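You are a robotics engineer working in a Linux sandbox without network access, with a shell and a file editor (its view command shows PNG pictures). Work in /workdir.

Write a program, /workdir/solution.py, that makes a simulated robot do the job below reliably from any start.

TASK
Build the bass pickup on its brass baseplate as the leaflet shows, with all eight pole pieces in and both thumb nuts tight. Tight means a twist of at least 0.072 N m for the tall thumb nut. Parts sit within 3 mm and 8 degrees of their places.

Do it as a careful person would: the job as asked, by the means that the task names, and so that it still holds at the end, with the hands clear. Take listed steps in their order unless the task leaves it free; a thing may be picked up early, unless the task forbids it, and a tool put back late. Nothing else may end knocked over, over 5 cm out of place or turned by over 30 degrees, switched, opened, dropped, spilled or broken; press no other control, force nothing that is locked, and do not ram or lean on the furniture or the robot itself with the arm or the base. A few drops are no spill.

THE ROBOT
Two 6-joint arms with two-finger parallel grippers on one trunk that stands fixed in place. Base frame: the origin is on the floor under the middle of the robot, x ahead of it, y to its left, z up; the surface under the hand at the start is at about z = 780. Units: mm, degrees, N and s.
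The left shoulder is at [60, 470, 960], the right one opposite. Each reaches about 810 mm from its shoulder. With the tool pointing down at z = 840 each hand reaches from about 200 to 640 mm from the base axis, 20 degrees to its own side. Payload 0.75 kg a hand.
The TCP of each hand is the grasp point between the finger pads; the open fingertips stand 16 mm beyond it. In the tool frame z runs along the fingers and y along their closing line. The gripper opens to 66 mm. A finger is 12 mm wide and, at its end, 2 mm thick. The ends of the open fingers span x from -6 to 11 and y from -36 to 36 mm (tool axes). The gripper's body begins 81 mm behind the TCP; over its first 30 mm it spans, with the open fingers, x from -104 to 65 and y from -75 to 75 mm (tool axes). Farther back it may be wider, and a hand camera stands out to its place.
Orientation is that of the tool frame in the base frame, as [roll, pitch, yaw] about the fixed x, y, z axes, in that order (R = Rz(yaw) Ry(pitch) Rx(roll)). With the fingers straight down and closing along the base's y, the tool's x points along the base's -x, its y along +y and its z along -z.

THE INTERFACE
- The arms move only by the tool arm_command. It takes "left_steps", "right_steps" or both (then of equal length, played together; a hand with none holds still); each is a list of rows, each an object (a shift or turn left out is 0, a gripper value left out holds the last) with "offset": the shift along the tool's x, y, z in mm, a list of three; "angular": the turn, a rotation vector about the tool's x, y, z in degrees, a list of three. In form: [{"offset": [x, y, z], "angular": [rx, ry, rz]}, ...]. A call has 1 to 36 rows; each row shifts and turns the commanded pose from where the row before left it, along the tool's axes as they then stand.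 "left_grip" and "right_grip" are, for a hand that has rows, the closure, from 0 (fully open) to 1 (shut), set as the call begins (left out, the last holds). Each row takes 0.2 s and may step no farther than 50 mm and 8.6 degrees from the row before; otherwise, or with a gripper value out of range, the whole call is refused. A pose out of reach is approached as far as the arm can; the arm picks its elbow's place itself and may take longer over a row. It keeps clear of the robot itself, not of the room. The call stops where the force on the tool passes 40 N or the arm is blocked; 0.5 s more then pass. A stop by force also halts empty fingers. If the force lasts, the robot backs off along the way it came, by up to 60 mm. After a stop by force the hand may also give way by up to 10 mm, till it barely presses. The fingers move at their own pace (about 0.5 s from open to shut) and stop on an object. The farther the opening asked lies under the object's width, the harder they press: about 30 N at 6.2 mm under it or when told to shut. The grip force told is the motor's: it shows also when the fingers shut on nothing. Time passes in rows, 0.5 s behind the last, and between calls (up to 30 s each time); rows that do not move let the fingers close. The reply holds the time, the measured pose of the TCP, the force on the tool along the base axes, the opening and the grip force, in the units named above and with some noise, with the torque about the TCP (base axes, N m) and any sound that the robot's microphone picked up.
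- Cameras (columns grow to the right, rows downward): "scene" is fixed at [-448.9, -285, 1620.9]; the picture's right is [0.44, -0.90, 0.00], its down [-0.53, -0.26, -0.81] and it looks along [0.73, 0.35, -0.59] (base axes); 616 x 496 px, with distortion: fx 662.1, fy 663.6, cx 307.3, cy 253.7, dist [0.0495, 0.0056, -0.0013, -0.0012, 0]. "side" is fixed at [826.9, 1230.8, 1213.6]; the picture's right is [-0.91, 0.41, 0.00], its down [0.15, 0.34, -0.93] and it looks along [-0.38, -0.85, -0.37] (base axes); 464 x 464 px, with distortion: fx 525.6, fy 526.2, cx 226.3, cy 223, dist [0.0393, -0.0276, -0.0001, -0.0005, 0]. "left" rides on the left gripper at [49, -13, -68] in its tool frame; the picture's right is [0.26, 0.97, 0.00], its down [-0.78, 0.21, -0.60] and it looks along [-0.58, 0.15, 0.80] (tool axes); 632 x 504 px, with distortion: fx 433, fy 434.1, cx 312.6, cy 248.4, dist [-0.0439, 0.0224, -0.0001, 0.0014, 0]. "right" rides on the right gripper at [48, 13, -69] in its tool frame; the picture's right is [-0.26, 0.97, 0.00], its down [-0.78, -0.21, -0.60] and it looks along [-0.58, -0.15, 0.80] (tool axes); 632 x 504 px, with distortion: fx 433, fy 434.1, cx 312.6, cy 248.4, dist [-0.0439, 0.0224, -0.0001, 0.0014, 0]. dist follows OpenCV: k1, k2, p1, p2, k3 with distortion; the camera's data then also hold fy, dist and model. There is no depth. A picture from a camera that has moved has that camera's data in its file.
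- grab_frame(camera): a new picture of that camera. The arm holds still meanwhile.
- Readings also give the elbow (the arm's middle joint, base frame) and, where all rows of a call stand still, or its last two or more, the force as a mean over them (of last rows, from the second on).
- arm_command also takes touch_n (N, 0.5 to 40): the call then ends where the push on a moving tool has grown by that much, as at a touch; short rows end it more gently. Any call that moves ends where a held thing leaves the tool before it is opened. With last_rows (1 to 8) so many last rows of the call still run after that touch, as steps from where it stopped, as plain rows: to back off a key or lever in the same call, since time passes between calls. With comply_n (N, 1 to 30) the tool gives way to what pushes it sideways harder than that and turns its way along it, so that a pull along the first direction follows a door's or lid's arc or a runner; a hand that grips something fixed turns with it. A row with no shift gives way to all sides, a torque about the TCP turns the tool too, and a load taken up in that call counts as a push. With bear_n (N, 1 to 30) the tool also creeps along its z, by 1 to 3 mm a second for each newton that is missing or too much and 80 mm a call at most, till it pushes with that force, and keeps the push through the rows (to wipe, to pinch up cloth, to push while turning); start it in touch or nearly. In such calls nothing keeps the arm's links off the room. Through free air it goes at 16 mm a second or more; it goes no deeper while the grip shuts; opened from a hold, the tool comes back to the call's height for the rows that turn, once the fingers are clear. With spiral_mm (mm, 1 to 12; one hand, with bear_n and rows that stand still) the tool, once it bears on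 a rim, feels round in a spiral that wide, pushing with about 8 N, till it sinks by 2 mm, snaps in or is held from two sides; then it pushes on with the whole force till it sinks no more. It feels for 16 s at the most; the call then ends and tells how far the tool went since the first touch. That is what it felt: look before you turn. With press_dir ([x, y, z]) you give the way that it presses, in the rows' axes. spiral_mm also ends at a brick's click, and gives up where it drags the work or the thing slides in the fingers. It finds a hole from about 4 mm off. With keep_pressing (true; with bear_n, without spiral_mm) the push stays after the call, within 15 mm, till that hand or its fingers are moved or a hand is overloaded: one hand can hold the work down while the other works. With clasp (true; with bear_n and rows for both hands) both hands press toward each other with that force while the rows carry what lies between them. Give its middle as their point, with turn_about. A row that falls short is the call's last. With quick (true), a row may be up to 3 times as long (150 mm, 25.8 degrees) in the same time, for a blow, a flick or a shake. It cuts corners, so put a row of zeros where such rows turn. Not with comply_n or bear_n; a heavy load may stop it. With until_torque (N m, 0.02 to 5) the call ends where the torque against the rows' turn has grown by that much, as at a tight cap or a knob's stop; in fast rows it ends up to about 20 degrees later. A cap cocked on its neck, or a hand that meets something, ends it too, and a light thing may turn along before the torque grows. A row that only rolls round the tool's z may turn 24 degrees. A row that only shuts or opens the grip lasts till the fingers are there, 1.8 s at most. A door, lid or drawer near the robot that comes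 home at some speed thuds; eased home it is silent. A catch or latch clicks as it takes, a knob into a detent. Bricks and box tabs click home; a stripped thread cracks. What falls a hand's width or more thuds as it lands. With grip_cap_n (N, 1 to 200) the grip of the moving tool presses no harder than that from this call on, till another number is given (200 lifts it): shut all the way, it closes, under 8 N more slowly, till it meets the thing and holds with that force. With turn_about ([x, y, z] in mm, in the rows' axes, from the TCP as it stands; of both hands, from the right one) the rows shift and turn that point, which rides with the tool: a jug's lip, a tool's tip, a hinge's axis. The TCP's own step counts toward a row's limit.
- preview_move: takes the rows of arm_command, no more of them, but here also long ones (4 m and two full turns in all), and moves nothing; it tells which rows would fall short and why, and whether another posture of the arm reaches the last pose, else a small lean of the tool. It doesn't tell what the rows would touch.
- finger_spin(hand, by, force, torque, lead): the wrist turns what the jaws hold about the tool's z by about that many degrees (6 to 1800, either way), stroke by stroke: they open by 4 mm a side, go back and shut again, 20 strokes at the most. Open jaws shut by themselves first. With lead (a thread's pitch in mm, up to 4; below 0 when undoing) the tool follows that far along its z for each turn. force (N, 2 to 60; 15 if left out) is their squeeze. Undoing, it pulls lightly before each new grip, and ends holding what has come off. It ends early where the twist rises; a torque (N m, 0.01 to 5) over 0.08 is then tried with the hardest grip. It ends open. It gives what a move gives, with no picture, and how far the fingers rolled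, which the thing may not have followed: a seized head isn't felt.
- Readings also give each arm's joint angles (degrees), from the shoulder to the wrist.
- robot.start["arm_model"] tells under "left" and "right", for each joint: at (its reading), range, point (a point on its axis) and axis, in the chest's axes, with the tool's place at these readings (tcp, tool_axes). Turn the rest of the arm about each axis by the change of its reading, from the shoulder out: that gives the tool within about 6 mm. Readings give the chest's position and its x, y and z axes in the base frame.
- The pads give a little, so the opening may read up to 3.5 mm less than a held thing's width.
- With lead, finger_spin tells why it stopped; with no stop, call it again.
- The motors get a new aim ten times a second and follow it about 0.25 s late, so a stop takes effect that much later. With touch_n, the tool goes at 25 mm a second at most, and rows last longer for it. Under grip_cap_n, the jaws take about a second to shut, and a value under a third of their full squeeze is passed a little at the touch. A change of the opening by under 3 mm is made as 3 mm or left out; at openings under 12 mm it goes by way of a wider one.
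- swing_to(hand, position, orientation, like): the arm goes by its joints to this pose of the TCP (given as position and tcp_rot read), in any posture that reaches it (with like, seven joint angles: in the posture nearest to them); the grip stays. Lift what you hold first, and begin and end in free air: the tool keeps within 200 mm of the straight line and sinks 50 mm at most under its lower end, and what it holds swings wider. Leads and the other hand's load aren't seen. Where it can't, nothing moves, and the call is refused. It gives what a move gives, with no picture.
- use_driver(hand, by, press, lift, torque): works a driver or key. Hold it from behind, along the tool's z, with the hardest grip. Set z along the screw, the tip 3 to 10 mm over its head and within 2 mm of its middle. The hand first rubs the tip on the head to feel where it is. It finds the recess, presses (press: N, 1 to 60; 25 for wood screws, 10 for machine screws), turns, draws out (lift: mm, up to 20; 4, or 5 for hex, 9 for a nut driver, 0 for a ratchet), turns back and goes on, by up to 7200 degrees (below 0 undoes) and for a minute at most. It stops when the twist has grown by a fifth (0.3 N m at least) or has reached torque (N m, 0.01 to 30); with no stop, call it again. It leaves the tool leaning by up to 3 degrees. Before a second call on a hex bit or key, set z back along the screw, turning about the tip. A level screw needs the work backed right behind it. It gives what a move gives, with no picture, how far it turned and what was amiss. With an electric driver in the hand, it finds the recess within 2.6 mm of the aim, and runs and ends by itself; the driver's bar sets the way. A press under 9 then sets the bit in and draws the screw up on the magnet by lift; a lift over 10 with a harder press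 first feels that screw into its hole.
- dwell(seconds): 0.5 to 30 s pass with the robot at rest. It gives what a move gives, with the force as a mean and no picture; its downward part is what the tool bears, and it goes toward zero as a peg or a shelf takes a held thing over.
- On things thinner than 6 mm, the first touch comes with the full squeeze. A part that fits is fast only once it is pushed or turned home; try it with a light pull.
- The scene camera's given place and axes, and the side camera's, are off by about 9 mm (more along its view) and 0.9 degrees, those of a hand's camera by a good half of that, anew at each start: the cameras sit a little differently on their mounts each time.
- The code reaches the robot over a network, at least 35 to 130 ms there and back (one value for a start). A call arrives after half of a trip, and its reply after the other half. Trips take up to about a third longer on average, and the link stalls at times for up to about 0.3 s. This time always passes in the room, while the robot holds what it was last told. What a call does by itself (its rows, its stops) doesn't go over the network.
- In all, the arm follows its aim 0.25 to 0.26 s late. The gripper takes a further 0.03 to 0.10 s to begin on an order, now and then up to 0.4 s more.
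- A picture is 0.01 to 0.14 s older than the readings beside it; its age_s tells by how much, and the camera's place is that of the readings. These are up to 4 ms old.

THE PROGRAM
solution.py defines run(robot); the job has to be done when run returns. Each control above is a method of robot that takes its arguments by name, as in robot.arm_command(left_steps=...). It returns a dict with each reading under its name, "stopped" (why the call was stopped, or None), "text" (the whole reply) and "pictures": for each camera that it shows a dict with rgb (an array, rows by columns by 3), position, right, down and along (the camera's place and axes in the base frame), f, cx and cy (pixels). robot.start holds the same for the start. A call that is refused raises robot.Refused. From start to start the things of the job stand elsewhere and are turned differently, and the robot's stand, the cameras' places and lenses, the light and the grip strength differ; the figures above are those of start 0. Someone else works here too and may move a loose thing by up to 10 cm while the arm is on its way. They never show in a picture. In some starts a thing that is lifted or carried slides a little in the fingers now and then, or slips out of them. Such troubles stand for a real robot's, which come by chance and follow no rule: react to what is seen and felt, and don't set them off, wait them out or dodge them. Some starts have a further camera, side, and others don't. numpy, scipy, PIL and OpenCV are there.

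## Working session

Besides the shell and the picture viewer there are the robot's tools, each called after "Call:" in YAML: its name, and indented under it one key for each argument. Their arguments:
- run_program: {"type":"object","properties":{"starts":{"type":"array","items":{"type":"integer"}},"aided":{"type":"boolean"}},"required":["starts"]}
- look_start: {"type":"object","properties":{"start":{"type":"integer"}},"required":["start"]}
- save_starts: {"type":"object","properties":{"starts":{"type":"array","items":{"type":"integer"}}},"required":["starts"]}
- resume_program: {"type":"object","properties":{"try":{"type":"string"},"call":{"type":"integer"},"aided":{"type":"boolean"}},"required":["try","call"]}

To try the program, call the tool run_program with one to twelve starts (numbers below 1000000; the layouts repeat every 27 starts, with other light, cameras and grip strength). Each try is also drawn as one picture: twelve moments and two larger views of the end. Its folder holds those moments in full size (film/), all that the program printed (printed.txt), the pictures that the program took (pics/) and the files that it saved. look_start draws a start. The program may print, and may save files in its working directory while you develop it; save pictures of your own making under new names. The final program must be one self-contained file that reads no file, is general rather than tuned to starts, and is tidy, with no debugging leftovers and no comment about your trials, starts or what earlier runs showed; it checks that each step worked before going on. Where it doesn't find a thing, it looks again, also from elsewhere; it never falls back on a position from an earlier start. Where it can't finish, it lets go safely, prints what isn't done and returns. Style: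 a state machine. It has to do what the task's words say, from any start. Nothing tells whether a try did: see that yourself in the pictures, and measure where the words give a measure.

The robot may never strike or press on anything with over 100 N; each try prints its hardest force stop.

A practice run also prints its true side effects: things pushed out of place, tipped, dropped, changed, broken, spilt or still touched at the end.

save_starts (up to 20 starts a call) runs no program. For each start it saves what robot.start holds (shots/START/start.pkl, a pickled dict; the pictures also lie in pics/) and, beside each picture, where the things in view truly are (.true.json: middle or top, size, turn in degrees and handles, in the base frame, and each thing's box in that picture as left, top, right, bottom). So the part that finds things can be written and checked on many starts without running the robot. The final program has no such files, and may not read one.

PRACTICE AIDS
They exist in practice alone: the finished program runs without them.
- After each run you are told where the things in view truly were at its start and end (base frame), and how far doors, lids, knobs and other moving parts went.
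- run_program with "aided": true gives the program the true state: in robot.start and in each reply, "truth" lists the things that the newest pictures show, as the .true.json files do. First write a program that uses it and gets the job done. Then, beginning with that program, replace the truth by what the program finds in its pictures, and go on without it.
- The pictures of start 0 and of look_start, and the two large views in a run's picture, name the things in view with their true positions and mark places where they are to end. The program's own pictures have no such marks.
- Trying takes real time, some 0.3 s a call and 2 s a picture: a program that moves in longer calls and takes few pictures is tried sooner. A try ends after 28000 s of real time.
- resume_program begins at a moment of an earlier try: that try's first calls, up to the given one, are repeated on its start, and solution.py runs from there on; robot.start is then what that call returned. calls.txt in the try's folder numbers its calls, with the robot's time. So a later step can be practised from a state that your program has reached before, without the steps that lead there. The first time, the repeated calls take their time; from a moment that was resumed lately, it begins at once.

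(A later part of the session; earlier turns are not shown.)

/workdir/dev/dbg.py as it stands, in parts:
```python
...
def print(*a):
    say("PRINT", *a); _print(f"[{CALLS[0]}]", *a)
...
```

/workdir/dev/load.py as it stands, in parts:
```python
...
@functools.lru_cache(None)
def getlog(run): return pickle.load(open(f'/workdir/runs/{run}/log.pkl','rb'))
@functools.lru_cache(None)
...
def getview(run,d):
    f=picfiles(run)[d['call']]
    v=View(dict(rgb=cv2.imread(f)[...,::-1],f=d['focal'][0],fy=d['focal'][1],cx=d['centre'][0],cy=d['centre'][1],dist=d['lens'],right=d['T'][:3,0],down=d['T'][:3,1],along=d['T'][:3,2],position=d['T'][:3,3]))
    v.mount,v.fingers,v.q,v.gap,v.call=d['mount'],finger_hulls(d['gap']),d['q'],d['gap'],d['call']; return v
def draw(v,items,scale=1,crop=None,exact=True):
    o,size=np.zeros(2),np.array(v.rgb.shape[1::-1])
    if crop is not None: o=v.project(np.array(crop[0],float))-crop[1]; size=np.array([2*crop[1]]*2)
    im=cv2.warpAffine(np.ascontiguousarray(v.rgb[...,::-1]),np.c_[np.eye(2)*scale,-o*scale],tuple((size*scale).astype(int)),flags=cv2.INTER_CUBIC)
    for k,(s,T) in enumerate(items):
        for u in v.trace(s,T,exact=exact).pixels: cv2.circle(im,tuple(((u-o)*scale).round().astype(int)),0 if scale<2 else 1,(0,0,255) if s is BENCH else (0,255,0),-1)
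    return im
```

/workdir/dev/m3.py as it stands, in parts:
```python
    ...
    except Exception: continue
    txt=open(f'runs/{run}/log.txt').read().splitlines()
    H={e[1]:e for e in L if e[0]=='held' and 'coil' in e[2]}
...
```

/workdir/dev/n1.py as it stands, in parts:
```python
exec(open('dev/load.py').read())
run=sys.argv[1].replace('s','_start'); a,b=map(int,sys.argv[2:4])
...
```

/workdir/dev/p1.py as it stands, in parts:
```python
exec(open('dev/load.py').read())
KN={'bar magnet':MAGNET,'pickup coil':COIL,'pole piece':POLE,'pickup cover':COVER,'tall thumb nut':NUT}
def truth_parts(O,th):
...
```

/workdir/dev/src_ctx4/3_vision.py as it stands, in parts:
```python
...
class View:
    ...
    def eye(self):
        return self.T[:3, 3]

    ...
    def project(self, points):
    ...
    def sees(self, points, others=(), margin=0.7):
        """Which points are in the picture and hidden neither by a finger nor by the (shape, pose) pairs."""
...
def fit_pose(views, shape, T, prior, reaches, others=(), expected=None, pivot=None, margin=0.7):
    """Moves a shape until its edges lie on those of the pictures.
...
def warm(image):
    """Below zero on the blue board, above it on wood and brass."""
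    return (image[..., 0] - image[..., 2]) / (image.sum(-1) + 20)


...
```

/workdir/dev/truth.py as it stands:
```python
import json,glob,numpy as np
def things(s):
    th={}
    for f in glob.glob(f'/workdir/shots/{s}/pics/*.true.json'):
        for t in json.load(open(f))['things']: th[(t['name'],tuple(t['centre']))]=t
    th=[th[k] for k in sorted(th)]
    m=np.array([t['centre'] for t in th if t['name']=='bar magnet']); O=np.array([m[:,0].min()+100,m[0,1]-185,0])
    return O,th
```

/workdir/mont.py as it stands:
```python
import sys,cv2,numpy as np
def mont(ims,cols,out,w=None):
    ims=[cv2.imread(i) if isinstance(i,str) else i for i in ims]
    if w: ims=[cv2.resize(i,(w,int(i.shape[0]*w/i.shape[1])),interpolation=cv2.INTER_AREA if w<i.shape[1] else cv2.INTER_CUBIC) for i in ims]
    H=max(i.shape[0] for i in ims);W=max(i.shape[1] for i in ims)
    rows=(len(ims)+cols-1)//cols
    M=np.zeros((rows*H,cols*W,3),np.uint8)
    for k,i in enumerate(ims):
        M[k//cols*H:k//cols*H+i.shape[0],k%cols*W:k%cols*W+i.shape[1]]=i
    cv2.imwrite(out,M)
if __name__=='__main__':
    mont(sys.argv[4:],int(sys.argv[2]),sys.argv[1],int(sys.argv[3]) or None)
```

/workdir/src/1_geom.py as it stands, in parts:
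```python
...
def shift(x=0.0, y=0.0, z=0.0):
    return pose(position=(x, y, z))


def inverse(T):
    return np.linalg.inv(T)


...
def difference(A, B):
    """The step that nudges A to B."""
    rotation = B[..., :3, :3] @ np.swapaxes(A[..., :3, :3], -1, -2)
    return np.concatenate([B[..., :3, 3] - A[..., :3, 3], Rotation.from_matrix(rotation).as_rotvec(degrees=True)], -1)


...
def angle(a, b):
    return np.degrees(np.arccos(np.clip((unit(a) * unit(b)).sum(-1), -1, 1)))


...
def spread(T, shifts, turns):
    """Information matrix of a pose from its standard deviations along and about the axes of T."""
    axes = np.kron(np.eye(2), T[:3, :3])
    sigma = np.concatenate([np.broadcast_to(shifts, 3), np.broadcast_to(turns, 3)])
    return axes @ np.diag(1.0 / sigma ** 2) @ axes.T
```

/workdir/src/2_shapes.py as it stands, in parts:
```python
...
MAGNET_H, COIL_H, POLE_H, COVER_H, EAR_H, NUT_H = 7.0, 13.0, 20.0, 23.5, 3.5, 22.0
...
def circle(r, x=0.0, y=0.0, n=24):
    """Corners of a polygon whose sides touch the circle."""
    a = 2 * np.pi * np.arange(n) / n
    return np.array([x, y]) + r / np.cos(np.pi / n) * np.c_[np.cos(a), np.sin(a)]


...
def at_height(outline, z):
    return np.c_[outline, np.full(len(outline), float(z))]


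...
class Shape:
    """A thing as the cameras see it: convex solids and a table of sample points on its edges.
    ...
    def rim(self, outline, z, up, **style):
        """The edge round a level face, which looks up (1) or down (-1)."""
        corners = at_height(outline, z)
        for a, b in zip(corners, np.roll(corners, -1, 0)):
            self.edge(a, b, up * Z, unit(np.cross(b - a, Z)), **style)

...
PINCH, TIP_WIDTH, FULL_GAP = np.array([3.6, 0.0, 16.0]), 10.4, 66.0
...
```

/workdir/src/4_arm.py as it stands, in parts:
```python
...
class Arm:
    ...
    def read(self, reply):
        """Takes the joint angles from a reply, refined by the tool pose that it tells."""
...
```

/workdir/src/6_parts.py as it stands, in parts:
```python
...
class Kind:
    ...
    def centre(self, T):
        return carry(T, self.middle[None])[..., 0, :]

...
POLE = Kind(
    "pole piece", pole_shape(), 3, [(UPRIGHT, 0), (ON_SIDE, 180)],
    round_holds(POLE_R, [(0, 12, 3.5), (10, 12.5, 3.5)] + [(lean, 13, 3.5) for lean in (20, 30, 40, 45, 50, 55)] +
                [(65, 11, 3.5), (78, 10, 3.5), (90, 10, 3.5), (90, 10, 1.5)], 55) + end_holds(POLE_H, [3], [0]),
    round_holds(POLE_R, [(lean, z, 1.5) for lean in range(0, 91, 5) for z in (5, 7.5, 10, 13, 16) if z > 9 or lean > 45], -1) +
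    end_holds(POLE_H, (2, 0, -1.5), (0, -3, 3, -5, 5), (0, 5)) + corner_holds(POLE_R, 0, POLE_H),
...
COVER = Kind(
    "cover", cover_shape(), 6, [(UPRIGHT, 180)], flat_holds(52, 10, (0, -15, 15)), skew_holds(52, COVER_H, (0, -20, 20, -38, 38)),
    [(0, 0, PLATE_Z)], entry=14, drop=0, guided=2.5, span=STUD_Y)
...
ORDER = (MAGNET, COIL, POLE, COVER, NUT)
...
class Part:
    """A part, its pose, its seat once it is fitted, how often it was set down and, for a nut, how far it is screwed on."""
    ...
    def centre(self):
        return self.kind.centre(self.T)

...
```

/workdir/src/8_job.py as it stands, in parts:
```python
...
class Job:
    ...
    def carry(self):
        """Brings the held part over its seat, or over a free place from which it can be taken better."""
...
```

```bash
cd /workdir; cat > dev/h4.py <<'EOF'
exec(open('dev/load.py').read())
KIND={k.name:k for k in ORDER}; TN={'magnet':'magnet','coil':'coil','pole piece':'pole','cover':'cover','thumb nut':'nut'}
import re
for run in sorted(d for d in os.listdir('runs') if d[:3] in sys.argv[1:]):
    if not os.path.exists(f'runs/{run}/log.pkl'): continue
    s=int(run.split('start')[1]); O,_=things(s); L=getlog(run)
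    V={e[1]:e[2] for e in L if e[0]=='view'}; TR={e[1]:e[2] for e in L if e[0]=='truth'}
    txt={int(m.group(1)):m.group(2) for m in re.finditer(r'\[(\d+)\] \d+s held [^\]]*\] (\S+)',open(f'runs/{run}/log.txt').read())}
    for e in L:
        if e[0]!='held': continue
        _,c,name,before,after=e; k=KIND[name.replace(' slid','')]; v=V[c]; hand=v['T']@inverse(v['mount'])
        cand=[t for t in TR.get(c,[]) if TN[k.name] in t['name']]
        if not cand: continue
        t=min(cand,key=lambda t:np.linalg.norm(np.array(t['centre'])-O-k.centre(hand@after)))
        def err(h):
            T=hand@h; tilt=angle(T[:3,2],Z); a=abs(tilt-t['tilt'])
            if k is POLE: a=min(a,abs(180-tilt-t['tilt']))
            return (k.centre(T)-(np.array(t['centre'])-O)).round(1),round(a)
        d=difference(shift(*PINCH),after@inverse(before)@shift(*PINCH))
        big=np.linalg.norm(d[:3])>2 or np.linalg.norm(d[3:])>5
        if big or err(after)[1]>6: print(run[2:].replace('_start','s'),c,name,d.round(0),txt.get(c),'before',*err(before),'after',*err(after))
EOF
OPENBLAS_NUM_THREADS=1 python dev/h4.py 014 015 016 018 | cut -c1-170
```

```text
4s0 75 cover slid [ 1.  0. -2. -0. -0.  0.] 0.62/182 before [-0.6 -0.5 -1.3] 0 after [0.  0.3 1. ] 0
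4s5 81 magnet slid [ 0.  1. -4. -0.  1. -0.] 1.00/39 before [-0.8 -3.5 -7.4] 0 after [-0.2 -3.5 -3.8] 2
4s5 285 pole piece slid [ -1.  -0.   8.   0. -21.  -0.] 0.71/28 before [-0.8  0.2 -1.1] 0 after [-0.4 -1.  -8.7] 21
4s5 287 pole piece [ 0. -0. -0.  0. -0. -0.] 0.71/28 before [-2.1  2.2 -7.9] 22 after [-2.1  2.1 -7.8] 22
4s5 343 pole piece slid [ -1.  -1.   8.   0. -22.   0.] 0.71/31 before [-0.3  0.6 -0.6] 1 after [ 0.3 -1.2 -9. ] 21
4s5 345 pole piece [-0.  0. -0. -0. -0. -0.] 0.73/30 before [ 0.1  3.2 -8.6] 23 after [ 0.2  3.1 -8.6] 23
4s5 609 thumb nut slid [ 1. -0. -2. -0. -0.  0.] 0.88/34 before [-0.6  0.   0.2] 0 after [ 0.2 -2.2  1.4] 0
4s5 733 thumb nut slid [ 0. -0. -2. -0. -1. -0.] 0.97/35 before [ 0.1 -1.  -0.3] 0 after [0.2 0.9 1.2] 1
5s1 148 coil slid [ 0.  1.  2. 10.  1. -1.] 0.76/176 before [-3.4 -0.5  0.8] 24 after [-2.5 -0.7 -1.9] 15
5s1 151 coil slid [ 1. -0.  3.  0. -3.  0.] 0.83/172 before [ 0.9 -3.2 -0.1] 14 after [ 2.  -0.6 -1.4] 14
5s1 153 coil [-0. -0. -0.  0.  0.  0.] 0.83/172 before [ 2.6 -1.2 -1.3] 14 after [ 2.5 -1.2 -1.2] 14
5s1 555 thumb nut slid [-2. -0. -0.  0. -2. -0.] 0.89/70 before [0.2 1.1 2.3] 1 after [-0.1 -0.8  1.1] 1
5s17 436 pole piece slid [ 0. -0. -0. -0. 13. -0.] 0.90/31 before [-1.6  2.3 -0.5] 0 after [-1.2  1.9 -1.3] 13
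5s17 438 pole piece [ 0.  0. -0.  0. -0.  0.] 0.93/30 before [-1.5  1.2 -1.4] 13 after [-1.4  1.2 -1.2] 13
5s19 474 pole piece slid [ 1. -0. -1.  0. -9. -0.] 0.79/43 before [0.5 0.  0.6] 0 after [-0.3 -0.1  0.7] 9
5s19 476 pole piece [ 0. -0. -0.  0.  0. -0.] 0.79/43 before [-0.3 -0.7  0.5] 9 after [-0.4 -0.7  0.5] 9
5s19 497 pole piece [-0.  0. -0. -0.  0. -0.] 0.77/43 before [ 0.3 -0.2  0.6] 7 after [ 0.4 -0.2  0.9] 7
5s19 499 pole piece [ 0.  0. -0.  0.  0. -0.] 0.75/44 before [ 0.3 -0.6  0.3] 8 after [ 0.2 -0.6  0.4] 8
5s19 520 pole piece [-0. -0. -0.  0.  0. -0.] 0.70/43 before [ 0.  -0.1  0.7] 6 after [ 0.1 -0.2  0.9] 7
5s19 522 pole piece slid [ 0.  0.  0.  0. 19.  0.] 0.92/38 before [-0.5 -0.6  0.5] 8 after [-1.1 -0.3  0.9] 9
5s19 524 pole piece [-0.  0.  0.  0. -0. -0.] 0.79/38 before [-0.9  0.3  1.7] 8 after [-0.9  0.4  1.7] 8
5s19 527 pole piece slid [-1. -0.  1. -0. -7.  0.] 0.81/43 before [-0.7 -0.2  1.6] 9 after [-0.8  0.1  0.4] 2
5s19 577 pole piece [-0. -0.  0.  0. -0.  0.] 0.62/42 before [-0.2 -0.3 -0.3] 7 after [ 0.  -0.4 -0.2] 7
5s19 598 pole piece [-0.  0. -1. -0.  0.  0.] 0.53/30 before [-0.3 -0.2 -0.4] 10 after [-0.6 -0.1  0.1] 10
5s19 600 pole piece slid [ -1.  -0.  -0.   0. -11.  -0.] 0.72/40 before [-0.8  0.  -0.2] 9 after [-0.3 -0.4  1. ] 2
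5s19 832 pole piece slid [-1. -0.  2. -0. -0.  0.] 0.81/42 before [-0.6 -1.5  0.7] 2 after [-0.7  0.9  0.8] 2
5s19 862 pole piece slid [-2.  1.  4. -0. 15. -0.] 0.80/35 before [-0.7 -0.2 -0.1] 0 after [ 1.  -3.4 -2.3] 15
5s19 864 pole piece [-0. -0.  0. -0. -0. -0.] 0.88/34 before [ 2.5  0.5 -2.3] 15 after [ 2.4  0.4 -2.5] 15
5s19 877 pole piece [ 0.  0.  0. -0.  0. -0.] 0.76/37 before [ 2.5 -0.  -3.9] 13 after [ 2.6 -0.  -4. ] 13
5s19 879 pole piece [-0. -0.  0.  0.  0.  0.] 0.91/35 before [ 2.6 -0.1 -3.7] 15 after [ 2.6 -0.1 -3.7] 15
5s19 888 pole piece [ 0.  0.  0. -0. -0. -0.] 0.91/33 before [ 2.2  0.6 -4.4] 16 after [ 2.3  0.4 -4.4] 16
5s19 890 pole piece [-0.  0.  0. -0. -0. -0.] 0.91/34 before [ 2.5  0.3 -5.1] 16 after [ 2.5  0.3 -5.1] 16
5s19 892 pole piece [-0. -0.  0. -0.  0. -0.] 0.91/35 before [ 2.7 -0.2 -5.1] 17 after [ 2.7 -0.2 -5.2] 17
5s19 905 pole piece [-0.  0.  0. -0. -0. -0.] 0.88/34 before [ 2.1  0.1 -6.1] 17 after [ 2.2  0.1 -6.1] 17
5s19 933 pole piece [-0. -0. -0.  0.  0. -0.] 0.27/41 before [-0.6 -3.1 -5.9] 89 after [-0.5 -2.8 -6. ] 89
5s19 935 pole piece [-0. -0.  0.  0. -0. -0.] 0.15/40 before [ 5.   4.  -1.3] 89 after [ 5.4  4.1 -1.4] 89
5s19 948 pole piece [-0. -0. -0. -0.  0.  0.] 0.43/14 before [ 5.5  4.7 -2.7] 82 after [ 5.6  4.7 -2.5] 82
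5s19 1003 pole piece slid [-8.  1.  2.  0.  9. -0.] 0.68/34 before [ 2.  -0.2  8.7] 87 after [ 9.3  0.6 12.3] 78
5s19 1005 pole piece [ 0. -0.  0. -0.  0.  0.] 0.41/32 before [-12.3  -5.7  -5.5] 83 after [-11.8  -5.4  -5.6] 83
5s20 181 coil slid [ 0.  0. -2.  1.  6.  1.] 0.81/153 before [-0.4  0.1  1.3] 0 after [-0.4  0.1  2.3] 5
6s3 102 magnet [-1. -0.  0.  0. -0. -0.] 1.00/52 before [-0.4  0.4  0.2] 179 after [-0.4  1.  -0.2] 179
6s3 104 magnet [-0. -0.  0.  0.  0.  0.] 0.92/52 before [ 0.6  0.6 -0.4] 180 after [ 0.7  0.7 -0.4] 180
6s3 406 coil [ 0. -0.  2.  0. -0.  0.] 0.78/110 before [-0.1 -0.4  2.7] 1 after [0.1 0.1 0.5] 0
6s3 491 coil slid [-1. -0. -2.  2. -1. -0.] 0.78/128 before [ 0.3  0.8 -1.6] 0 after [-0.   0.1  0.8] 1
6s3 908 coil slid [ -0.   1.  -0. -15.   0.  -0.] 0.77/178 before [-0.4 -0.4  1.1] 3 after [ 0.2 -1.3  1.9] 12
6s3 910 coil [-0.  0.  0.  0.  0. -0.] 0.70/138 before [ 0.8 -1.2  0.2] 13 after [ 0.7 -1.2  0.2] 13
6s8 409 pole piece slid [ 3. -0.  2. -0. -1.  0.] 0.84/44 before [5.1 2.3 0.1] 4 after [ 2.5  0.9 -2.2] 3
8s3 148 coil slid [-0.  0.  2. -6. -2. -3.] 0.77/116 before [-0.2  0.3  2.5] 6 after [0.2 0.3 0.1] 0
8s3 409 pole piece slid [-1.  1.  7. -0. 28. -0.] 0.82/40 before [ 0.7 -0.3 -0.8] 0 after [ 5.2  0.1 -6.4] 28
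8s3 411 pole piece [-0.  0.  0. -0. -0. -0.] 0.79/39 before [ 1.2 -3.9 -6.3] 28 after [ 1.1 -4.  -6.5] 28
8s6 480 pole piece slid [-2. -0.  1.  0.  6. -0.] 0.96/24 before [-0.2 -0.  -1.1] 1 after [ 1.4  1.3 -0.8] 5
```

```bash
cd /workdir; grep -n "def warm" -A5 src/*.py; grep -n "def circle" -A5 src/*.py; cat > dev/h5.py <<'EOF'
exec(open('dev/load.py').read())
KIND={k.name:k for k in ORDER}
import re
rows=[];ims=[]
for run in sorted(d for d in os.listdir('runs') if d[:3] in sys.argv[1:]):
    if not os.path.exists(f'runs/{run}/log.pkl'): continue
    s=int(run.split('start')[1]); O,_=things(s); L=getlog(run)
    V={e[1]:e[2] for e in L if e[0]=='view'}
    txt={int(m.group(1)):m.group(2,3) for m in re.finditer(r'\[(\d+)\] \d+s seated pole piece \d [^\]]*\] (\S+) .*truth (.*)',open(f'runs/{run}/log.txt').read())}
    parts=[]; done=set(); out=[]
    for e in L:
        if e[0]=='parts': parts=[Part(KIND[n],T,seat) for n,T,seat in e[2]]
        if e[0]=='seen' and e[2]=='pole piece' and e[1] in txt and e[1] not in done and not any(p.kind is COVER and p.seat is not None for p in parts):
            c=e[1]; done.add(c); v=getview(run,V[c]); T=e[4]
            ring=carry(T,at_height(np.vstack([circle(r) for r in (6.3,7.3,8.3)]),COIL_H))
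            oth=[(POLE.shape,p.T) for p in parts if p.kind is POLE and p.seat is not None]+[(POLE.shape,T)]
            ring=ring[v.sees(ring,oth)]
            if len(ring)<10: continue
            w=warm(v.image)[tuple(v.project(ring).round().astype(int).T[::-1])]
            med=np.percentile(w,75); f=(w<0.5*med).mean()
            tilt=txt[c][1].split(',')[-1]
            out.append('%d:%.2f(%.2f)%s'%(c,f,med,'' if tilt.strip()=='0)' else '!'+tilt))
            if f>0.08: ims.append(draw(v,[(POLE.shape,T)],3,(POLE.centre(T),50))[:298,:298])
    print(run[2:].replace('_start','s'),*out)
mont(ims,6,'v/a.png',298)
EOF
OPENBLAS_NUM_THREADS=1 python dev/h5.py 014 015 016 018 | cut -c1-260
```

```text
src/3_vision.py:194:def warm(image):
src/3_vision.py-195-    """Below zero on the blue board, above it on wood and brass."""
src/3_vision.py-196-    return (image[..., 0] - image[..., 2]) / (image.sum(-1) + 20)
src/3_vision.py-197-
src/3_vision.py-198-
src/3_vision.py-199-def find_bench(views):
src/2_shapes.py:27:def circle(r, x=0.0, y=0.0, n=24):
src/2_shapes.py-28-    """Corners of a polygon whose sides touch the circle."""
src/2_shapes.py-29-    a = 2 * np.pi * np.arange(n) / n
src/2_shapes.py-30-    return np.array([x, y]) + r / np.cos(np.pi / n) * np.c_[np.cos(a), np.sin(a)]
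src/2_shapes.py-31-
src/2_shapes.py-32-
4s0
4s11 287:0.00(0.14) 319:0.00(0.14) 358:0.04(0.14) 389:0.00(0.15) 414:0.00(0.16) 449:0.00(0.16) 475:0.00(0.17) 503:0.00(0.11)
4s5 305:0.00(0.14) 330:0.00(0.14) 360:0.00(0.14) 389:0.00(0.14) 415:0.00(0.15) 451:0.00(0.15) 491:0.00(0.14) 530:0.00(0.11)
4s7
5s1 268:0.07(0.13) 304:0.23(0.13) 332:0.00(0.18) 361:0.02(0.17) 387:0.00(0.12) 426:0.02(0.14) 463:0.02(0.14) 515:0.02(0.13)! 180)
5s17 224:0.00(0.13) 253:0.00(0.13) 278:0.00(0.13) 307:0.00(0.14) 340:0.00(0.13) 368:0.00(0.13) 396:0.00(0.13) 451:0.29(0.09)
5s19 297:0.00(0.14) 322:0.00(0.14) 347:0.00(0.14) 377:0.04(0.16) 409:0.11(0.16)! 12) 414:0.03(0.13)! 12) 674:0.04(0.16)! 168) 679:0.04(0.14)! 168) 908:0.24(0.14)! 15) 913:0.08(0.16)! 15) 951:0.34(0.13)! 91) 956:0.19(0.13)! 91) 1019:0.01(0.13)! 180) 1070:0.00(0
5s20 248:0.01(0.13) 280:0.03(0.13) 313:0.00(0.14) 341:0.00(0.13) 366:0.00(0.14) 418:0.00(0.15)! 180) 478:0.00(0.15)! 180) 536:0.03(0.13)! 180)
6s19 331:0.00(0.13) 361:0.05(0.14) 393:0.00(0.14) 423:0.00(0.16) 457:0.00(0.15) 510:0.05(0.15)! 180) 562:0.03(0.14) 618:0.15(0.13)
6s24 222:0.02(0.13) 248:0.00(0.14) 277:0.00(0.15) 303:0.28(0.14) 328:0.21(0.13) 353:0.00(0.16) 379:0.29(0.14) 439:0.07(0.14)
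6s3
6s8 214:0.00(0.13) 242:0.03(0.12) 275:0.00(0.14) 307:0.00(0.15) 336:0.01(0.15) 365:0.00(0.15) 396:0.00(0.16) 422:0.00(0.16)
8s2 198:0.00(0.14) 227:0.01(0.13) 263:0.07(0.13) 311:0.01(0.13) 342:0.04(0.13) 378:0.00(0.14) 411:0.00(0.14) 439:0.03(0.13)
8s26 214:0.06(0.12) 253:0.00(0.12) 287:0.00(0.14) 330:0.00(0.14) 363:0.00(0.14) 401:0.00(0.15) 426:0.00(0.16) 455:0.02(0.14)
8s3 234:0.00(0.14) 266:0.00(0.12) 306:0.00(0.12) 333:0.03(0.14) 358:0.03(0.15) 391:0.00(0.15) 422:0.15(0.16)! 101) 494:0.00(0.15)
8s6 368:0.00(0.16) 407:0.00(0.16) 435:0.00(0.16) 467:0.00(0.16) 495:0.00(0.15) 523:0.00(0.16) 558:0.00(0.17) 590:0.00(0.15)
```

View /workdir/v/a.png

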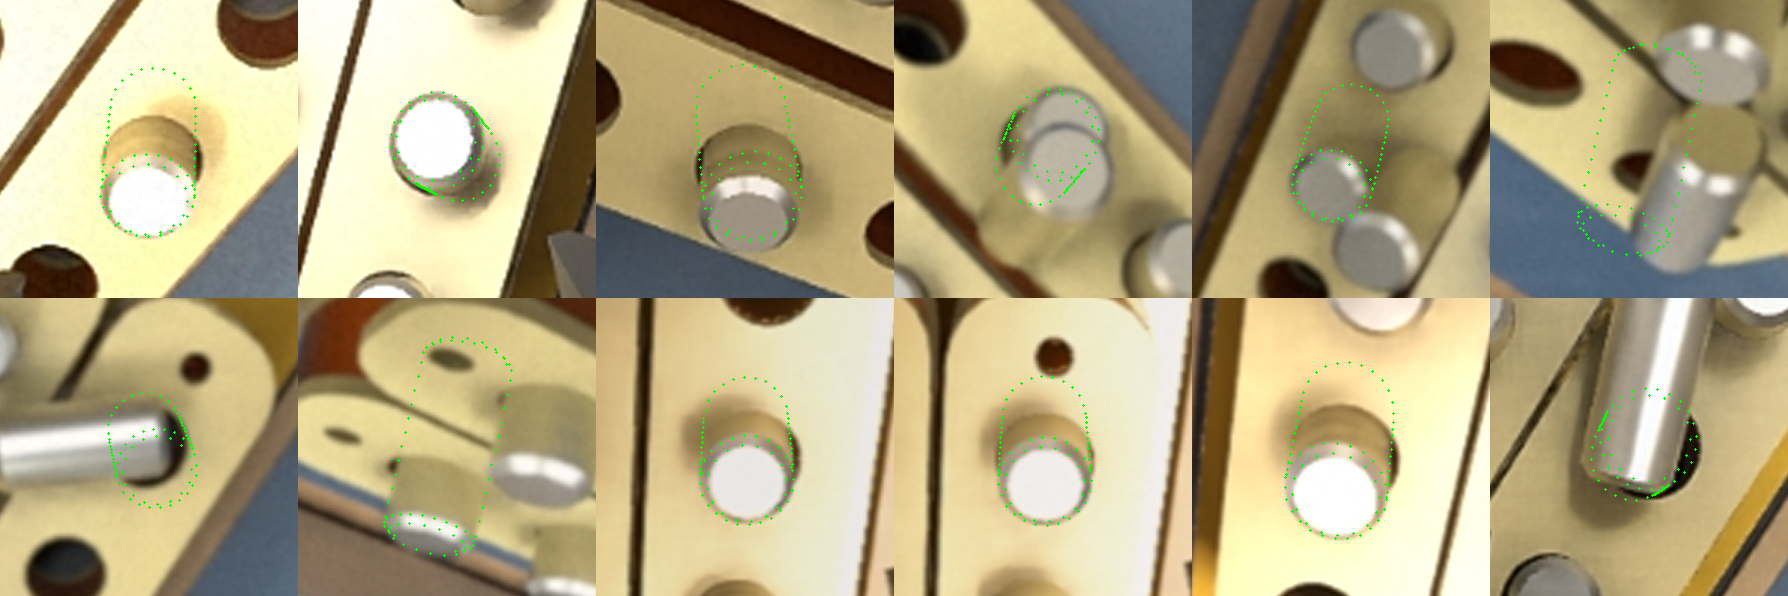

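```bash
cd /workdir; sed -n '/^class Shape/,/^def magnet_shape/p' src/2_shapes.py | head -110; grep -n "def pole_shape" -A8 src/2_shapes.py; grep -n "POLE_R\b" src/2_shapes.py | head -3
```

```text
class Shape:
    """A thing as the cameras see it: convex solids and a table of sample points on its edges.

    A sample lies between two faces. It shows when either face is turned to the eye or, for a
    contour, when just one is. Samples that are not 'exact' are never used to measure a pose.
    Bright steel also has patches (point, normal, area), which mirror either the room or the bench.
    """

    def __init__(self, pitch):
        self.pitch, self.hulls, self.table, self.patches = pitch, [], np.zeros((0, 18)), np.zeros((0, 7))

    def edge(self, a, b, face, side, tone=ANY, contour=False, exact=True):
        a, b = np.array(a, float), np.array(b, float)
        length = np.linalg.norm(b - a)
        n = max(1, round(length / self.pitch))
        points = a + np.outer((np.arange(n) + 0.5) / n, b - a)
        rest = np.r_[unit(b - a), face, side, tone, length / n, contour, exact]
        self.table = np.vstack([self.table, np.c_[points, np.tile(rest, (n, 1))]])

    def rim(self, outline, z, up, **style):
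        """The edge round a level face, which looks up (1) or down (-1)."""
        corners = at_height(outline, z)
        for a, b in zip(corners, np.roll(corners, -1, 0)):
            self.edge(a, b, up * Z, unit(np.cross(b - a, Z)), **style)

    def hole(self, r, x, y, z, up, tone=DARKER, exact=True):
        corners = at_height(circle(r, x, y, 16 if r > 3 else 8), z)
        for a, b in zip(corners, np.roll(corners, -1, 0)):
            self.edge(a, b, up * Z, up * Z + 1e-3 * unit(np.cross(Z, b - a)), tone, exact=exact)

    def solid(self, outline, z0, z1):
        self.hulls.append(Hull(np.vstack([at_height(outline, z0), at_height(outline, z1)])))

    def walls(self, outline, z0, z1, exact=True):
        """The upright contours of a prism."""
        corners = at_height(outline, 0)
        normals = unit(np.cross(np.roll(corners, -1, 0) - corners, Z))
        for corner, before, after in zip(corners, np.roll(normals, 1, 0), normals):
            self.edge(corner + z0 * Z, corner + z1 * Z, before, after, contour=True, exact=exact)

    def prism(self, outline, z0, z1, exact=True):
        self.solid(outline, z0, z1)
        self.rim(outline, z1, 1, exact=exact)
        self.rim(outline, z0, -1, exact=exact)
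        self.walls(outline, z0, z1, exact)

    def steel(self, rings):
        """Patches on a turned part. Each ring is (r0, z0, r1, z1), listed from bottom to top."""
        for r0, z0, r1, z1 in rings:
            area = np.pi * (r0 + r1) * np.hypot(r1 - r0, z1 - z0)
            k = np.arange(round(area / self.pitch ** 2 / 2))
            part, out = ((k + 0.5) / len(k))[:, None], turn(Z, 137.5 * k) @ X
            points = out * np.sqrt(r0 ** 2 + part * (r1 ** 2 - r0 ** 2)) + Z * (z0 + part * (z1 - z0))
            self.patches = np.vstack([self.patches, np.c_[points, unit(out * (z1 - z0) - Z * (r1 - r0)), np.full(len(k), area / len(k))]])

    def showing(self, rows, eye):
        """Which of these rows of the table an eye (or each of many) in the shape's frame sees."""
        sight = eye[..., None, :] - rows[:, :3]
        first, second = (sight * rows[:, 6:9]).sum(-1) > 0, (sight * rows[:, 9:12]).sum(-1) > 0
        shown = np.where(rows[:, 16] > 0, first != second, first | second)
        for hull in self.hulls:
            shown &= ~hull.hides(eye, rows[:, :3], -0.25)
        return shown

    @property
    def corners(self):
        return np.vstack([hull.corners for hull in self.hulls])


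def bench_shape():
    s = Shape(3.0)
    s.solid(rounded(*FRAME), BOARD_Z, PLATE_Z)
    s.rim(rounded(*FRAME), 796, 1, tone=OFF_WOOD)
    s.solid(rounded(*BLOCK), BOARD_Z, 799)
    s.rim(rounded(*BLOCK), 799, 1, tone=OFF_WOOD)
    for x in (-90, -45):
        for y in (-140, -174, -208, -242):
            s.hole(5.1, x, y, 799, 1, OFF_WOOD)
            s.hole(5.1, x, y, BOARD_Z, 1, exact=False)
    for y in (165, 205):
        s.solid(rounded(-115, -40, y - 4, y + 4), BOARD_Z, 798)
        s.rim(rounded(-115, -40, y - 4, y + 4), 798, 1, tone=OFF_WOOD)
        s.rim(rounded(-115, -40, y - 4, y + 4), BOARD_Z, -1, exact=False)
    s.rim(rounded(*FRAME), BOARD_Z, -1, exact=False)
    s.rim(rounded(*BLOCK), BOARD_Z, -1, exact=False)
    s.rim(rounded(-27.3, 27.3, -75.4, 75.4), 795.5, 1, exact=False)
    for x in (-19.2, -3.9, 3.9, 19.2):
        s.prism(rounded(x - 0.75, x + 0.75, -30, 30), PLATE_Z, PLATE_Z + 2, exact=False)
        s.solid(rounded(x - 0.75, x + 0.75, -30, 30), PLATE_Z, PLATE_Z + 3.2)
    for sign in (-1, 1):
        s.prism(circle(2.5, 0, sign * STUD_Y, 8), PLATE_Z, PIN_TOP_Z, exact=False)
        for x in ROWS:
            s.prism(circle(1.5, x, sign * PIN_Y, 6), PLATE_Z, PIN_TOP_Z, exact=False)
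    s.pitch = 4.0
    s.solid(rounded(*BOARD), TABLE_Z, BOARD_Z)
    s.rim(rounded(*BOARD), BOARD_Z, 1, tone=OFF_BLUE, contour=True)
    s.rim(rounded(*BOARD), TABLE_Z + 1, -1, tone=OFF_BLUE, contour=True)
    s.rim(rounded(*BOARD), BOARD_Z, 1, exact=False)
    return s


def magnet_shape():
186:def pole_shape():
187-    s = Shape(1.5)
188-    s.prism(circle(POLE_R), 0.7, POLE_H - 0.7)
189-    s.solid(circle(POLE_R - 0.7, n=12), 0, POLE_H)
190-    s.rim(circle(POLE_R - 0.7, n=16), POLE_H, 1)
191-    s.rim(circle(POLE_R - 0.7, n=16), 0, -1)
192-    s.steel([(0, 0, POLE_R - 0.5, 0), (POLE_R, 0.5, POLE_R, POLE_H - 0.5), (POLE_R - 0.5, POLE_H, 0, POLE_H)])
193-    return s
194-
12:POLE_R, NUT_R, BORE_R, COLLAR_R, COLLAR_H, THREAD = 4.75, 8.4, 2.73, 5.1, 4.0, 4.8
188:    s.prism(circle(POLE_R), 0.7, POLE_H - 0.7)
189:    s.solid(circle(POLE_R - 0.7, n=12), 0, POLE_H)
```

```bash
cd /workdir; python - <<'EOF'
s=open('dev/h5.py').read()
a=s.index("            ring=carry"); b=s.index("    print(run")
s=s[:a]+'''            top=carry(T,at_height(np.vstack([circle(1.3,n=8),circle(2.6,n=16)]),POLE_H))
            if not v.sees(top).all(): out.append('%d:hid'%c); continue
            w=v.image[tuple(v.project(top).round().astype(int).T[::-1])].mean(1)
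            f=(np.percentile(w,90)-np.percentile(w,10))/np.median(w)
            tilt=txt[c][1].split(',')[-1].strip()
            g=fit_pose([v],TOP,T,spread(np.eye(4),[.3,.3,.1],[.1,.1,.1]),(2,2),pivot=POLE.centre(T))
            out.append('%.2f/%.2f%s'%(f,g.share,'' if tilt in('0)','180)') else '!%d:'%c+tilt))
            if f>0.08 or g.share<0.75: ims.append(draw(v,[(TOP,g.T)],3,(POLE.centre(T),50))[:298,:298])
'''+s[b:]
s=s.replace("rows=[];","TOP=Shape(1.0); TOP.rim(circle(3.9,n=24),POLE_H,1)\nrows=[];")
open('dev/h6.py','w').write(s)
EOF
OPENBLAS_NUM_THREADS=1 python dev/h6.py 013 014 015 016 018 | cut -c1-260
```

```text
3s1
3s11
3s12
3s13
3s14
3s15
3s16
3s18
3s3
3s4
3s5
3s7
4s0
4s11 0.03/0.83 0.04/0.88 0.08/0.71 0.03/0.92 0.02/0.88 0.02/0.96 0.02/0.83 0.01/0.96
4s5 0.06/1.00 0.04/0.92 0.04/1.00 0.04/0.96 0.01/0.83 0.02/0.83 0.06/1.00 0.01/0.92
4s7
5s1 0.07/0.96 0.01/0.92 0.04/1.00 0.05/0.83 0.06/0.83 0.02/0.96 0.02/0.88 0.02/0.88
5s17 0.06/0.92 0.06/1.00 0.05/1.00 0.06/1.00 0.05/0.92 0.02/0.96 0.34/0.75 0.00/1.00
5s19 0.08/0.71 0.09/0.92 0.08/0.62 0.05/0.79 0.62/0.21!409:12) 0.12/1.00!414:12) 0.59/0.83!674:168) 0.09/0.62!679:168) 0.23/0.38!908:15) 0.13/0.58!913:15) 0.36/0.12!951:91) 1.03/0.17!956:91) 0.06/0.54 0.62/0.33!1070:1) 0.12/0.58!1075:1) 0.07/1.00
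5s20 0.03/0.42 0.07/0.42 0.05/1.00 0.04/1.00 0.07/1.00 0.37/0.54 0.39/0.54 0.01/0.67
6s19 0.10/1.00 0.11/0.92 0.07/0.92 0.02/0.92 0.02/1.00 0.64/0.92 0.19/1.00 0.55/0.54
6s24 0.04/0.38 0.05/1.00 0.05/0.92 0.01/1.00 0.00/1.00 0.02/0.75 0.00/1.00 0.27/0.38
6s3
6s8 0.15/1.00 0.00/1.00 0.04/0.79 0.02/0.83 0.09/0.46 0.07/0.96 0.06/0.71 0.02/0.92
8s2 0.05/0.88 0.06/0.92 0.04/0.46 0.07/1.00 0.10/0.50 0.04/0.71 0.01/0.88 0.08/1.00
8s26 0.07/0.42 0.07/1.00 0.04/0.79 0.03/0.75 0.05/0.88 0.02/0.83 0.04/0.88 0.06/0.75
8s3 0.06/0.83 0.02/1.00 0.09/1.00 0.04/0.46 0.01/0.88 0.01/0.79 0.81/0.46!422:101) 0.38/0.75
8s6 0.05/0.75 0.07/0.92 0.08/0.92 0.06/0.79 0.01/0.83 0.01/0.88 0.06/1.00 0.39/0.88
```

View /workdir/v/a.png

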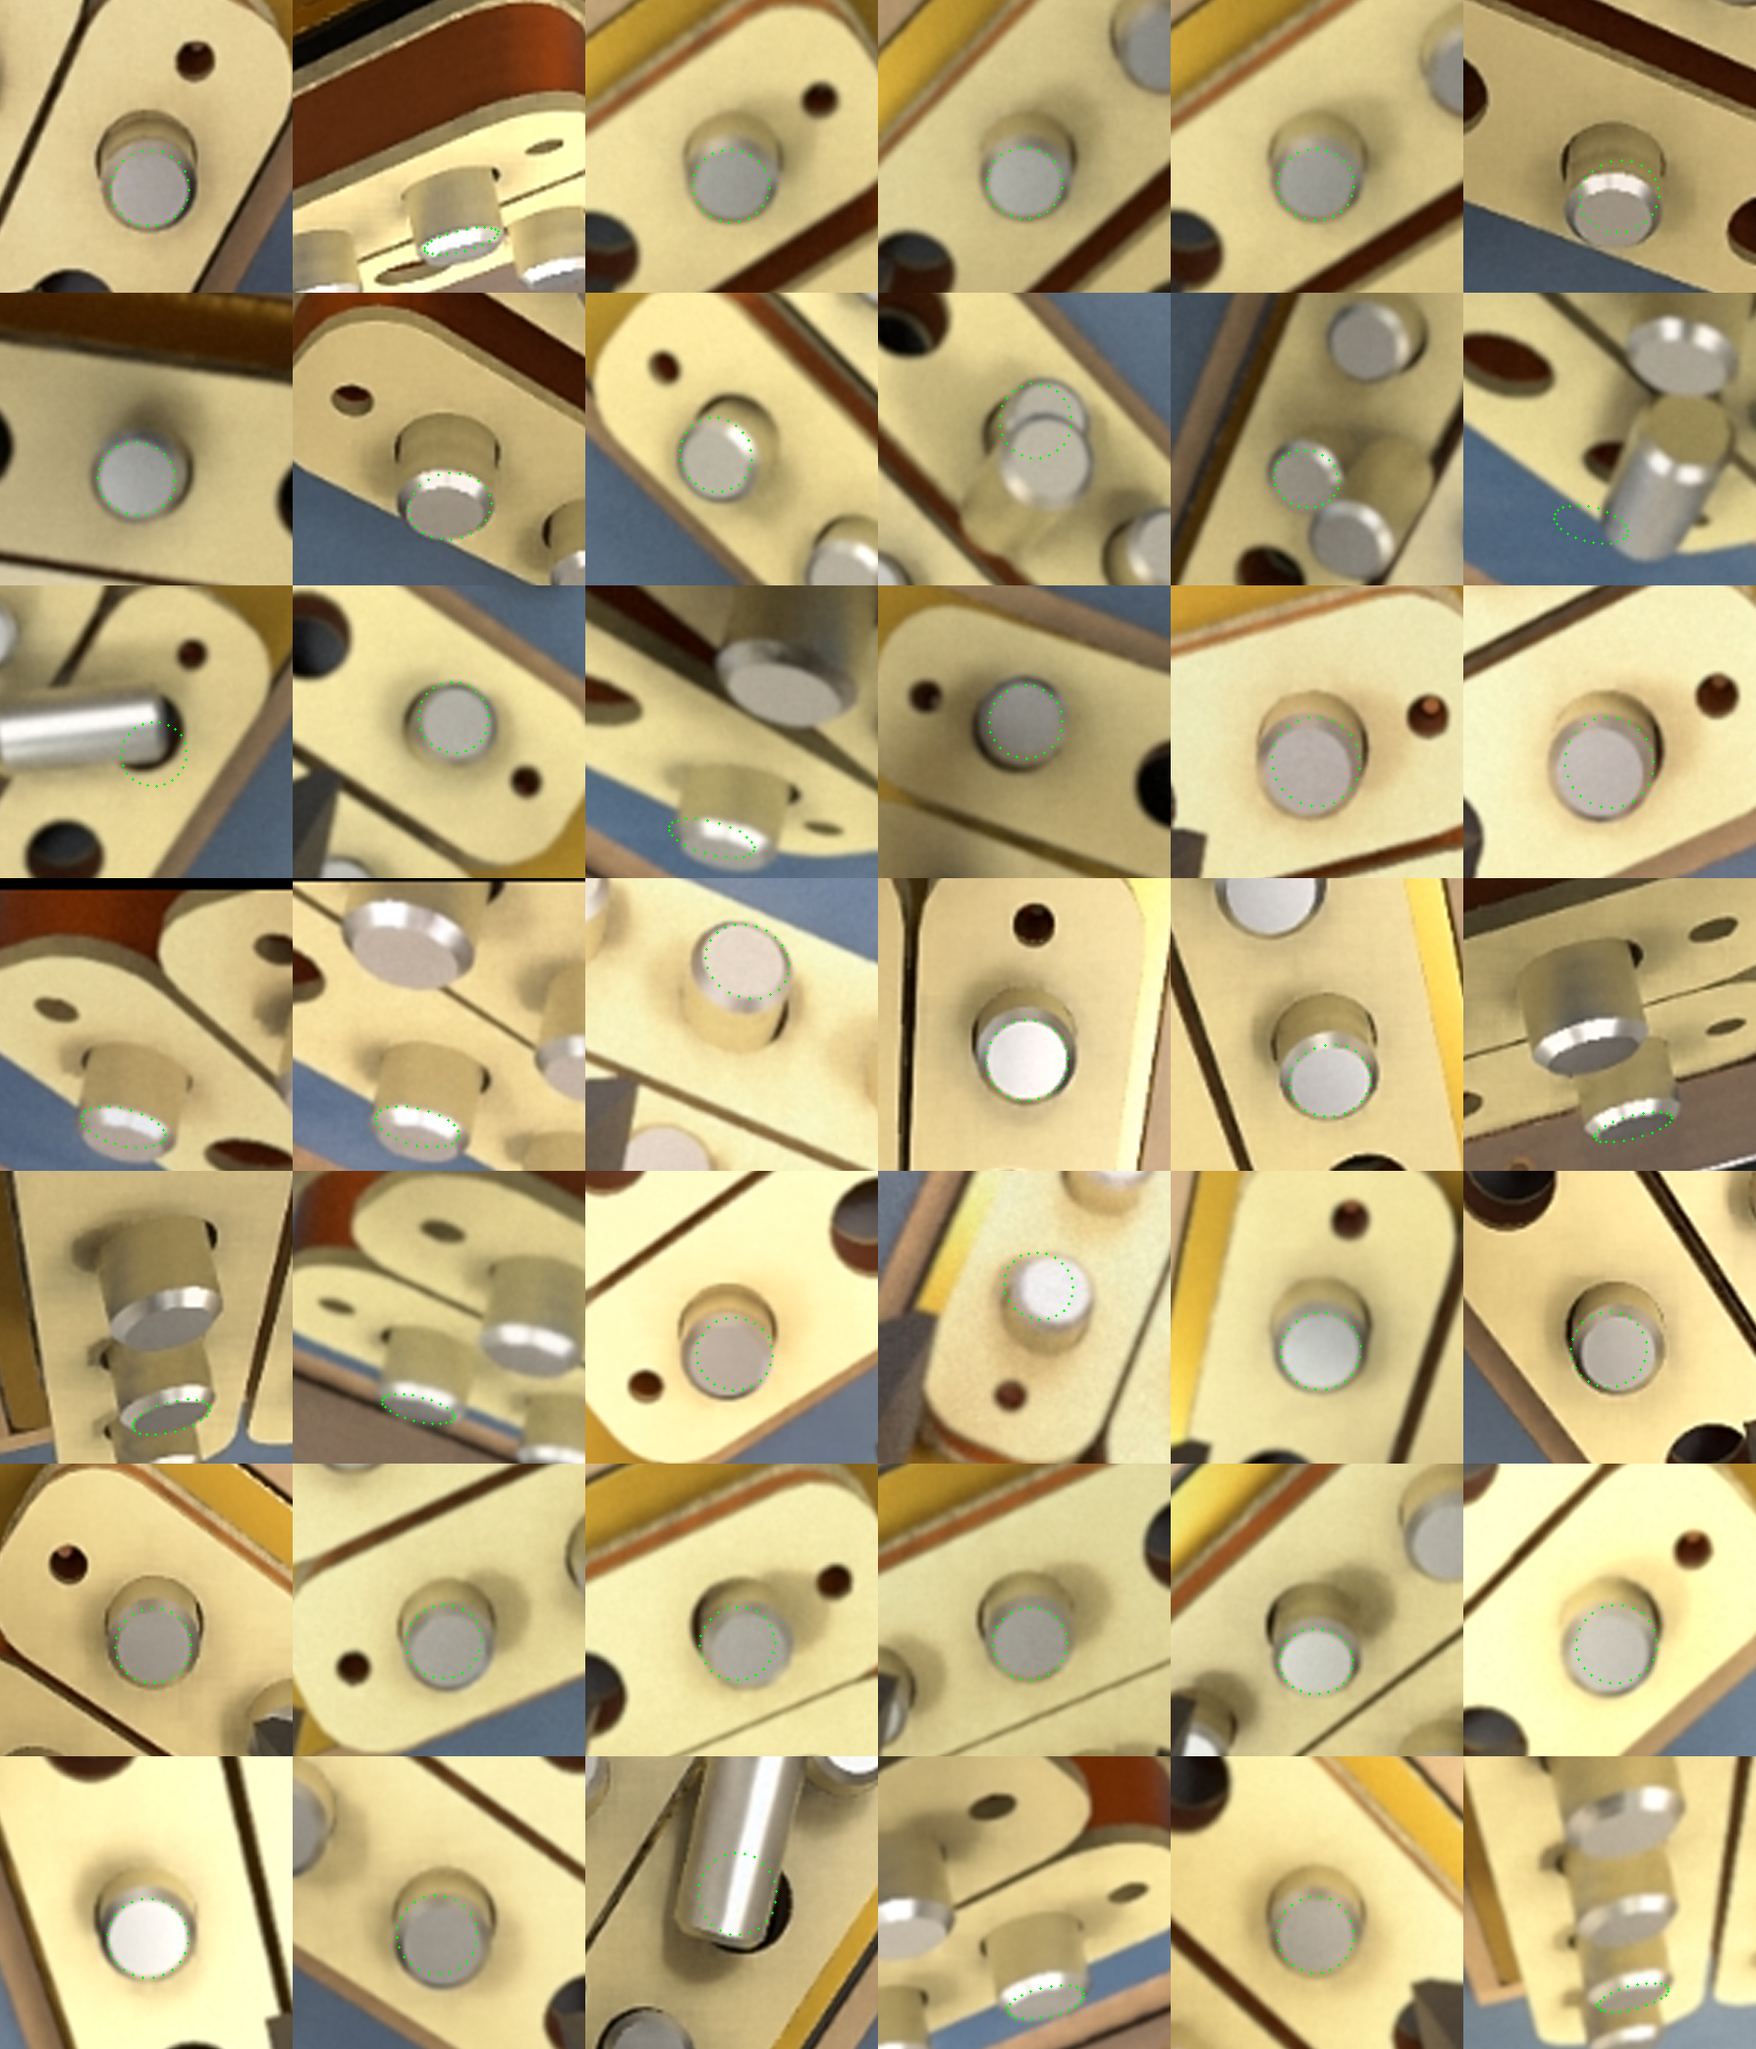

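```bash
cd /workdir; sed -n '/^def guesses/,/^JOGS/p' src/6_parts.py | head -48; sed -n '/^def viewpoints/,$p' src/5_room.py; grep -n "def viewpoints" src/*.py
```

```text
def guesses(clues, kind, region, parts, count):
    """The resting poses in a region that the unexplained edges support most, best first."""
    table, patches = map(np.random.default_rng(0).permutation, (kind.shape.table[kind.shape.table[:, 17] > 0], kind.shape.patches))

    def scores(rest, states, samples, tolerance):
        total = np.zeros(len(states))
        for batch in np.array_split(np.arange(len(states)), 1 + len(states) * samples // 60000):
            poses = kind.resting(rest, states[batch])
            for clue in clues:
                near = clue.view.within(clue.view.project(poses[:, :3, 3]), -kind.radius)
                if near.any():
                    total[batch[near]] += clue.support(table[:samples], poses[near], tolerance) * max(len(table) / samples, 1)
                if near.any() and kind.round:
                    total[batch[near]] += [1, -0.4] @ clue.shine(patches[:samples], poses[near]) * max(len(patches) / samples, 1)
        return total

    plane = grid(region, kind.pitch)
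    tops = [max(part.hulls(), key=lambda hull: hull.high[2]) for part in parts if part.seat is not None and not part.kind.round]
    grounds = GROUNDS + [(np.c_[top.low, top.high].ravel(), top.high[2]) for top in tops]
    spots = np.vstack([at_height(plane[~inside(BOARD, plane, -kind.radius / 4)], TABLE_Z), at_height(plane[inside(BOARD, plane, kind.radius / 4)], BOARD_Z)] +
                      [at_height(plane[inside(ground, plane)], z) for ground, z in grounds])
    busy = np.array([clue.busy(spots + kind.middle, kind.radius) for clue in clues])
    spots = spots[np.nansum(busy, 0) > 1.6 * np.isfinite(busy).sum(0)]
    by_wall = spots[(spots[:, 2] == TABLE_Z) & inside(BOARD, spots, kind.radius + 3) & ~inside(BOARD, spots, 3)]
    searches = [(rest, span, spots) for rest, span in kind.rests] + [(turn(X, tilt), 360, by_wall) for tilt in kind.props]
    found, turn_pitch = [], min(np.degrees(1.5 * kind.pitch / kind.radius), 20)
    for rest, span, spots in searches:
        turns = np.arange(0, max(span, 1), turn_pitch)
        states = np.insert(np.repeat(spots, len(turns), 0), 2, np.tile(turns, len(spots)), 1)
        moves = np.unique((np.indices((3, 3, 3, 1)).reshape(4, -1).T - 1) * [kind.pitch, kind.pitch, turn_pitch * bool(span), 0], axis=0)
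        note("states", kind.name, len(spots), len(states))  #dev
        if len(states) > 8000:
            states = states[np.argsort(-scores(rest, states, 50 if kind.round else 20, kind.pitch))[:8000]]
        states = states[best_apart(states, scores(rest, states, 130, 0.8 * kind.pitch), kind.radius, 6, 40 + 20 * count)]
        if len(states):
            for fraction in (0.5, 0.25):
                tried = states[:, None] + fraction * moves
                values = scores(rest, tried.reshape(-1, 4), 200, 0.8 * fraction * kind.pitch).reshape(len(states), -1)
                states, values = tried[np.arange(len(states)), values.argmax(1)], values.max(1)
            found += zip(values, kind.resting(rest, states))
    chosen = []
    for value, T in sorted(found, key=lambda f: -f[0]):
        rivals = [other for other in chosen if np.linalg.norm(kind.centre(T) - kind.centre(other)) < 12]
        if value > 0 and len(rivals) < 3 and all(angle(other[:3, 2], T[:3, 2]) > 30 for other in rivals):
            chosen.append(T)
    return chosen[:6 + 3 * count]


def viewpoints(arms, room, region, distance, rng):
    """A few postures of the arms from which each spot of the region is seen twice.

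    An arm that is not calibrated yet also gets postures that tell its errors apart.
    """
    size = max(region[1] - region[0], region[3] - region[2])
    spots = at_height(grid(region, np.clip(size / 8, 2, 20)), 800)
    cloud, options = hand_balls(FULL_GAP), []
    for arm in arms:
        n = 3000
        R = turn(Z, rng.uniform(-180, 180, n)) @ DOWN @ turn(X, rng.uniform(-15, 15, n)) @ turn(Y, rng.uniform(-5, 35, n))
        aim = arm.mount[:3, 3] + np.outer(distance * rng.uniform(0.8, 1.15, n), arm.mount[:3, :3] @ unit(Z - 0.15 * Y))
        postures = arm.joints(pose(R, spots[rng.integers(len(spots), size=n)] - (R @ aim[..., None])[..., 0]))
        for q in postures[within_limits(postures, 6)][:160]:
            if room.arm_clearance(arm, q, cloud, 25) >= 25:
                view = arm.foresee(q)
                sharp = np.clip(2.6 - 1.4 * np.linalg.norm(spots - view.eye, axis=1) / distance, 0, 1)
                steep = np.clip((58 - angle(view.eye - spots, Z)) / 15, 0, 1)
                J = slopes(lambda errors: arm.cameras(q, errors), arm.errors) / np.repeat([1.0, 0.2], 3)[:, None]
                options.append((arm, q, view.sees(spots, [(FURNITURE, np.eye(4))], 3) * sharp * steep, J.T @ J, view.eye))
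    needs, known, chosen = np.full(len(spots), 2.0), {arm: np.linalg.inv(arm.covariance) for arm in arms}, []

    def gain(option):
        arm, _, seen, information, eye = option
        learned = np.linalg.slogdet(known[arm] + information)[1] - np.linalg.slogdet(known[arm])[1]
        fresh = min([1] + [0.6 + 0.4 * np.linalg.norm(eye - other[4]) / distance for other in chosen])
        return fresh * (np.minimum(needs, seen) * needs).mean() + 0.02 * max(learned - 4, 0)

    while options and len(chosen) < 16:
        best = max(range(len(options)), key=lambda k: gain(options[k]))
        if gain(options[best]) < 0.012:
            break
        chosen.append(options.pop(best))
        arm, _, seen, information, _ = chosen[-1]
        needs, known[arm] = np.maximum(needs - seen, 0), known[arm] + information
    return [option[:2] for option in chosen]
src/5_room.py:115:def viewpoints(arms, room, region, distance, rng):
```

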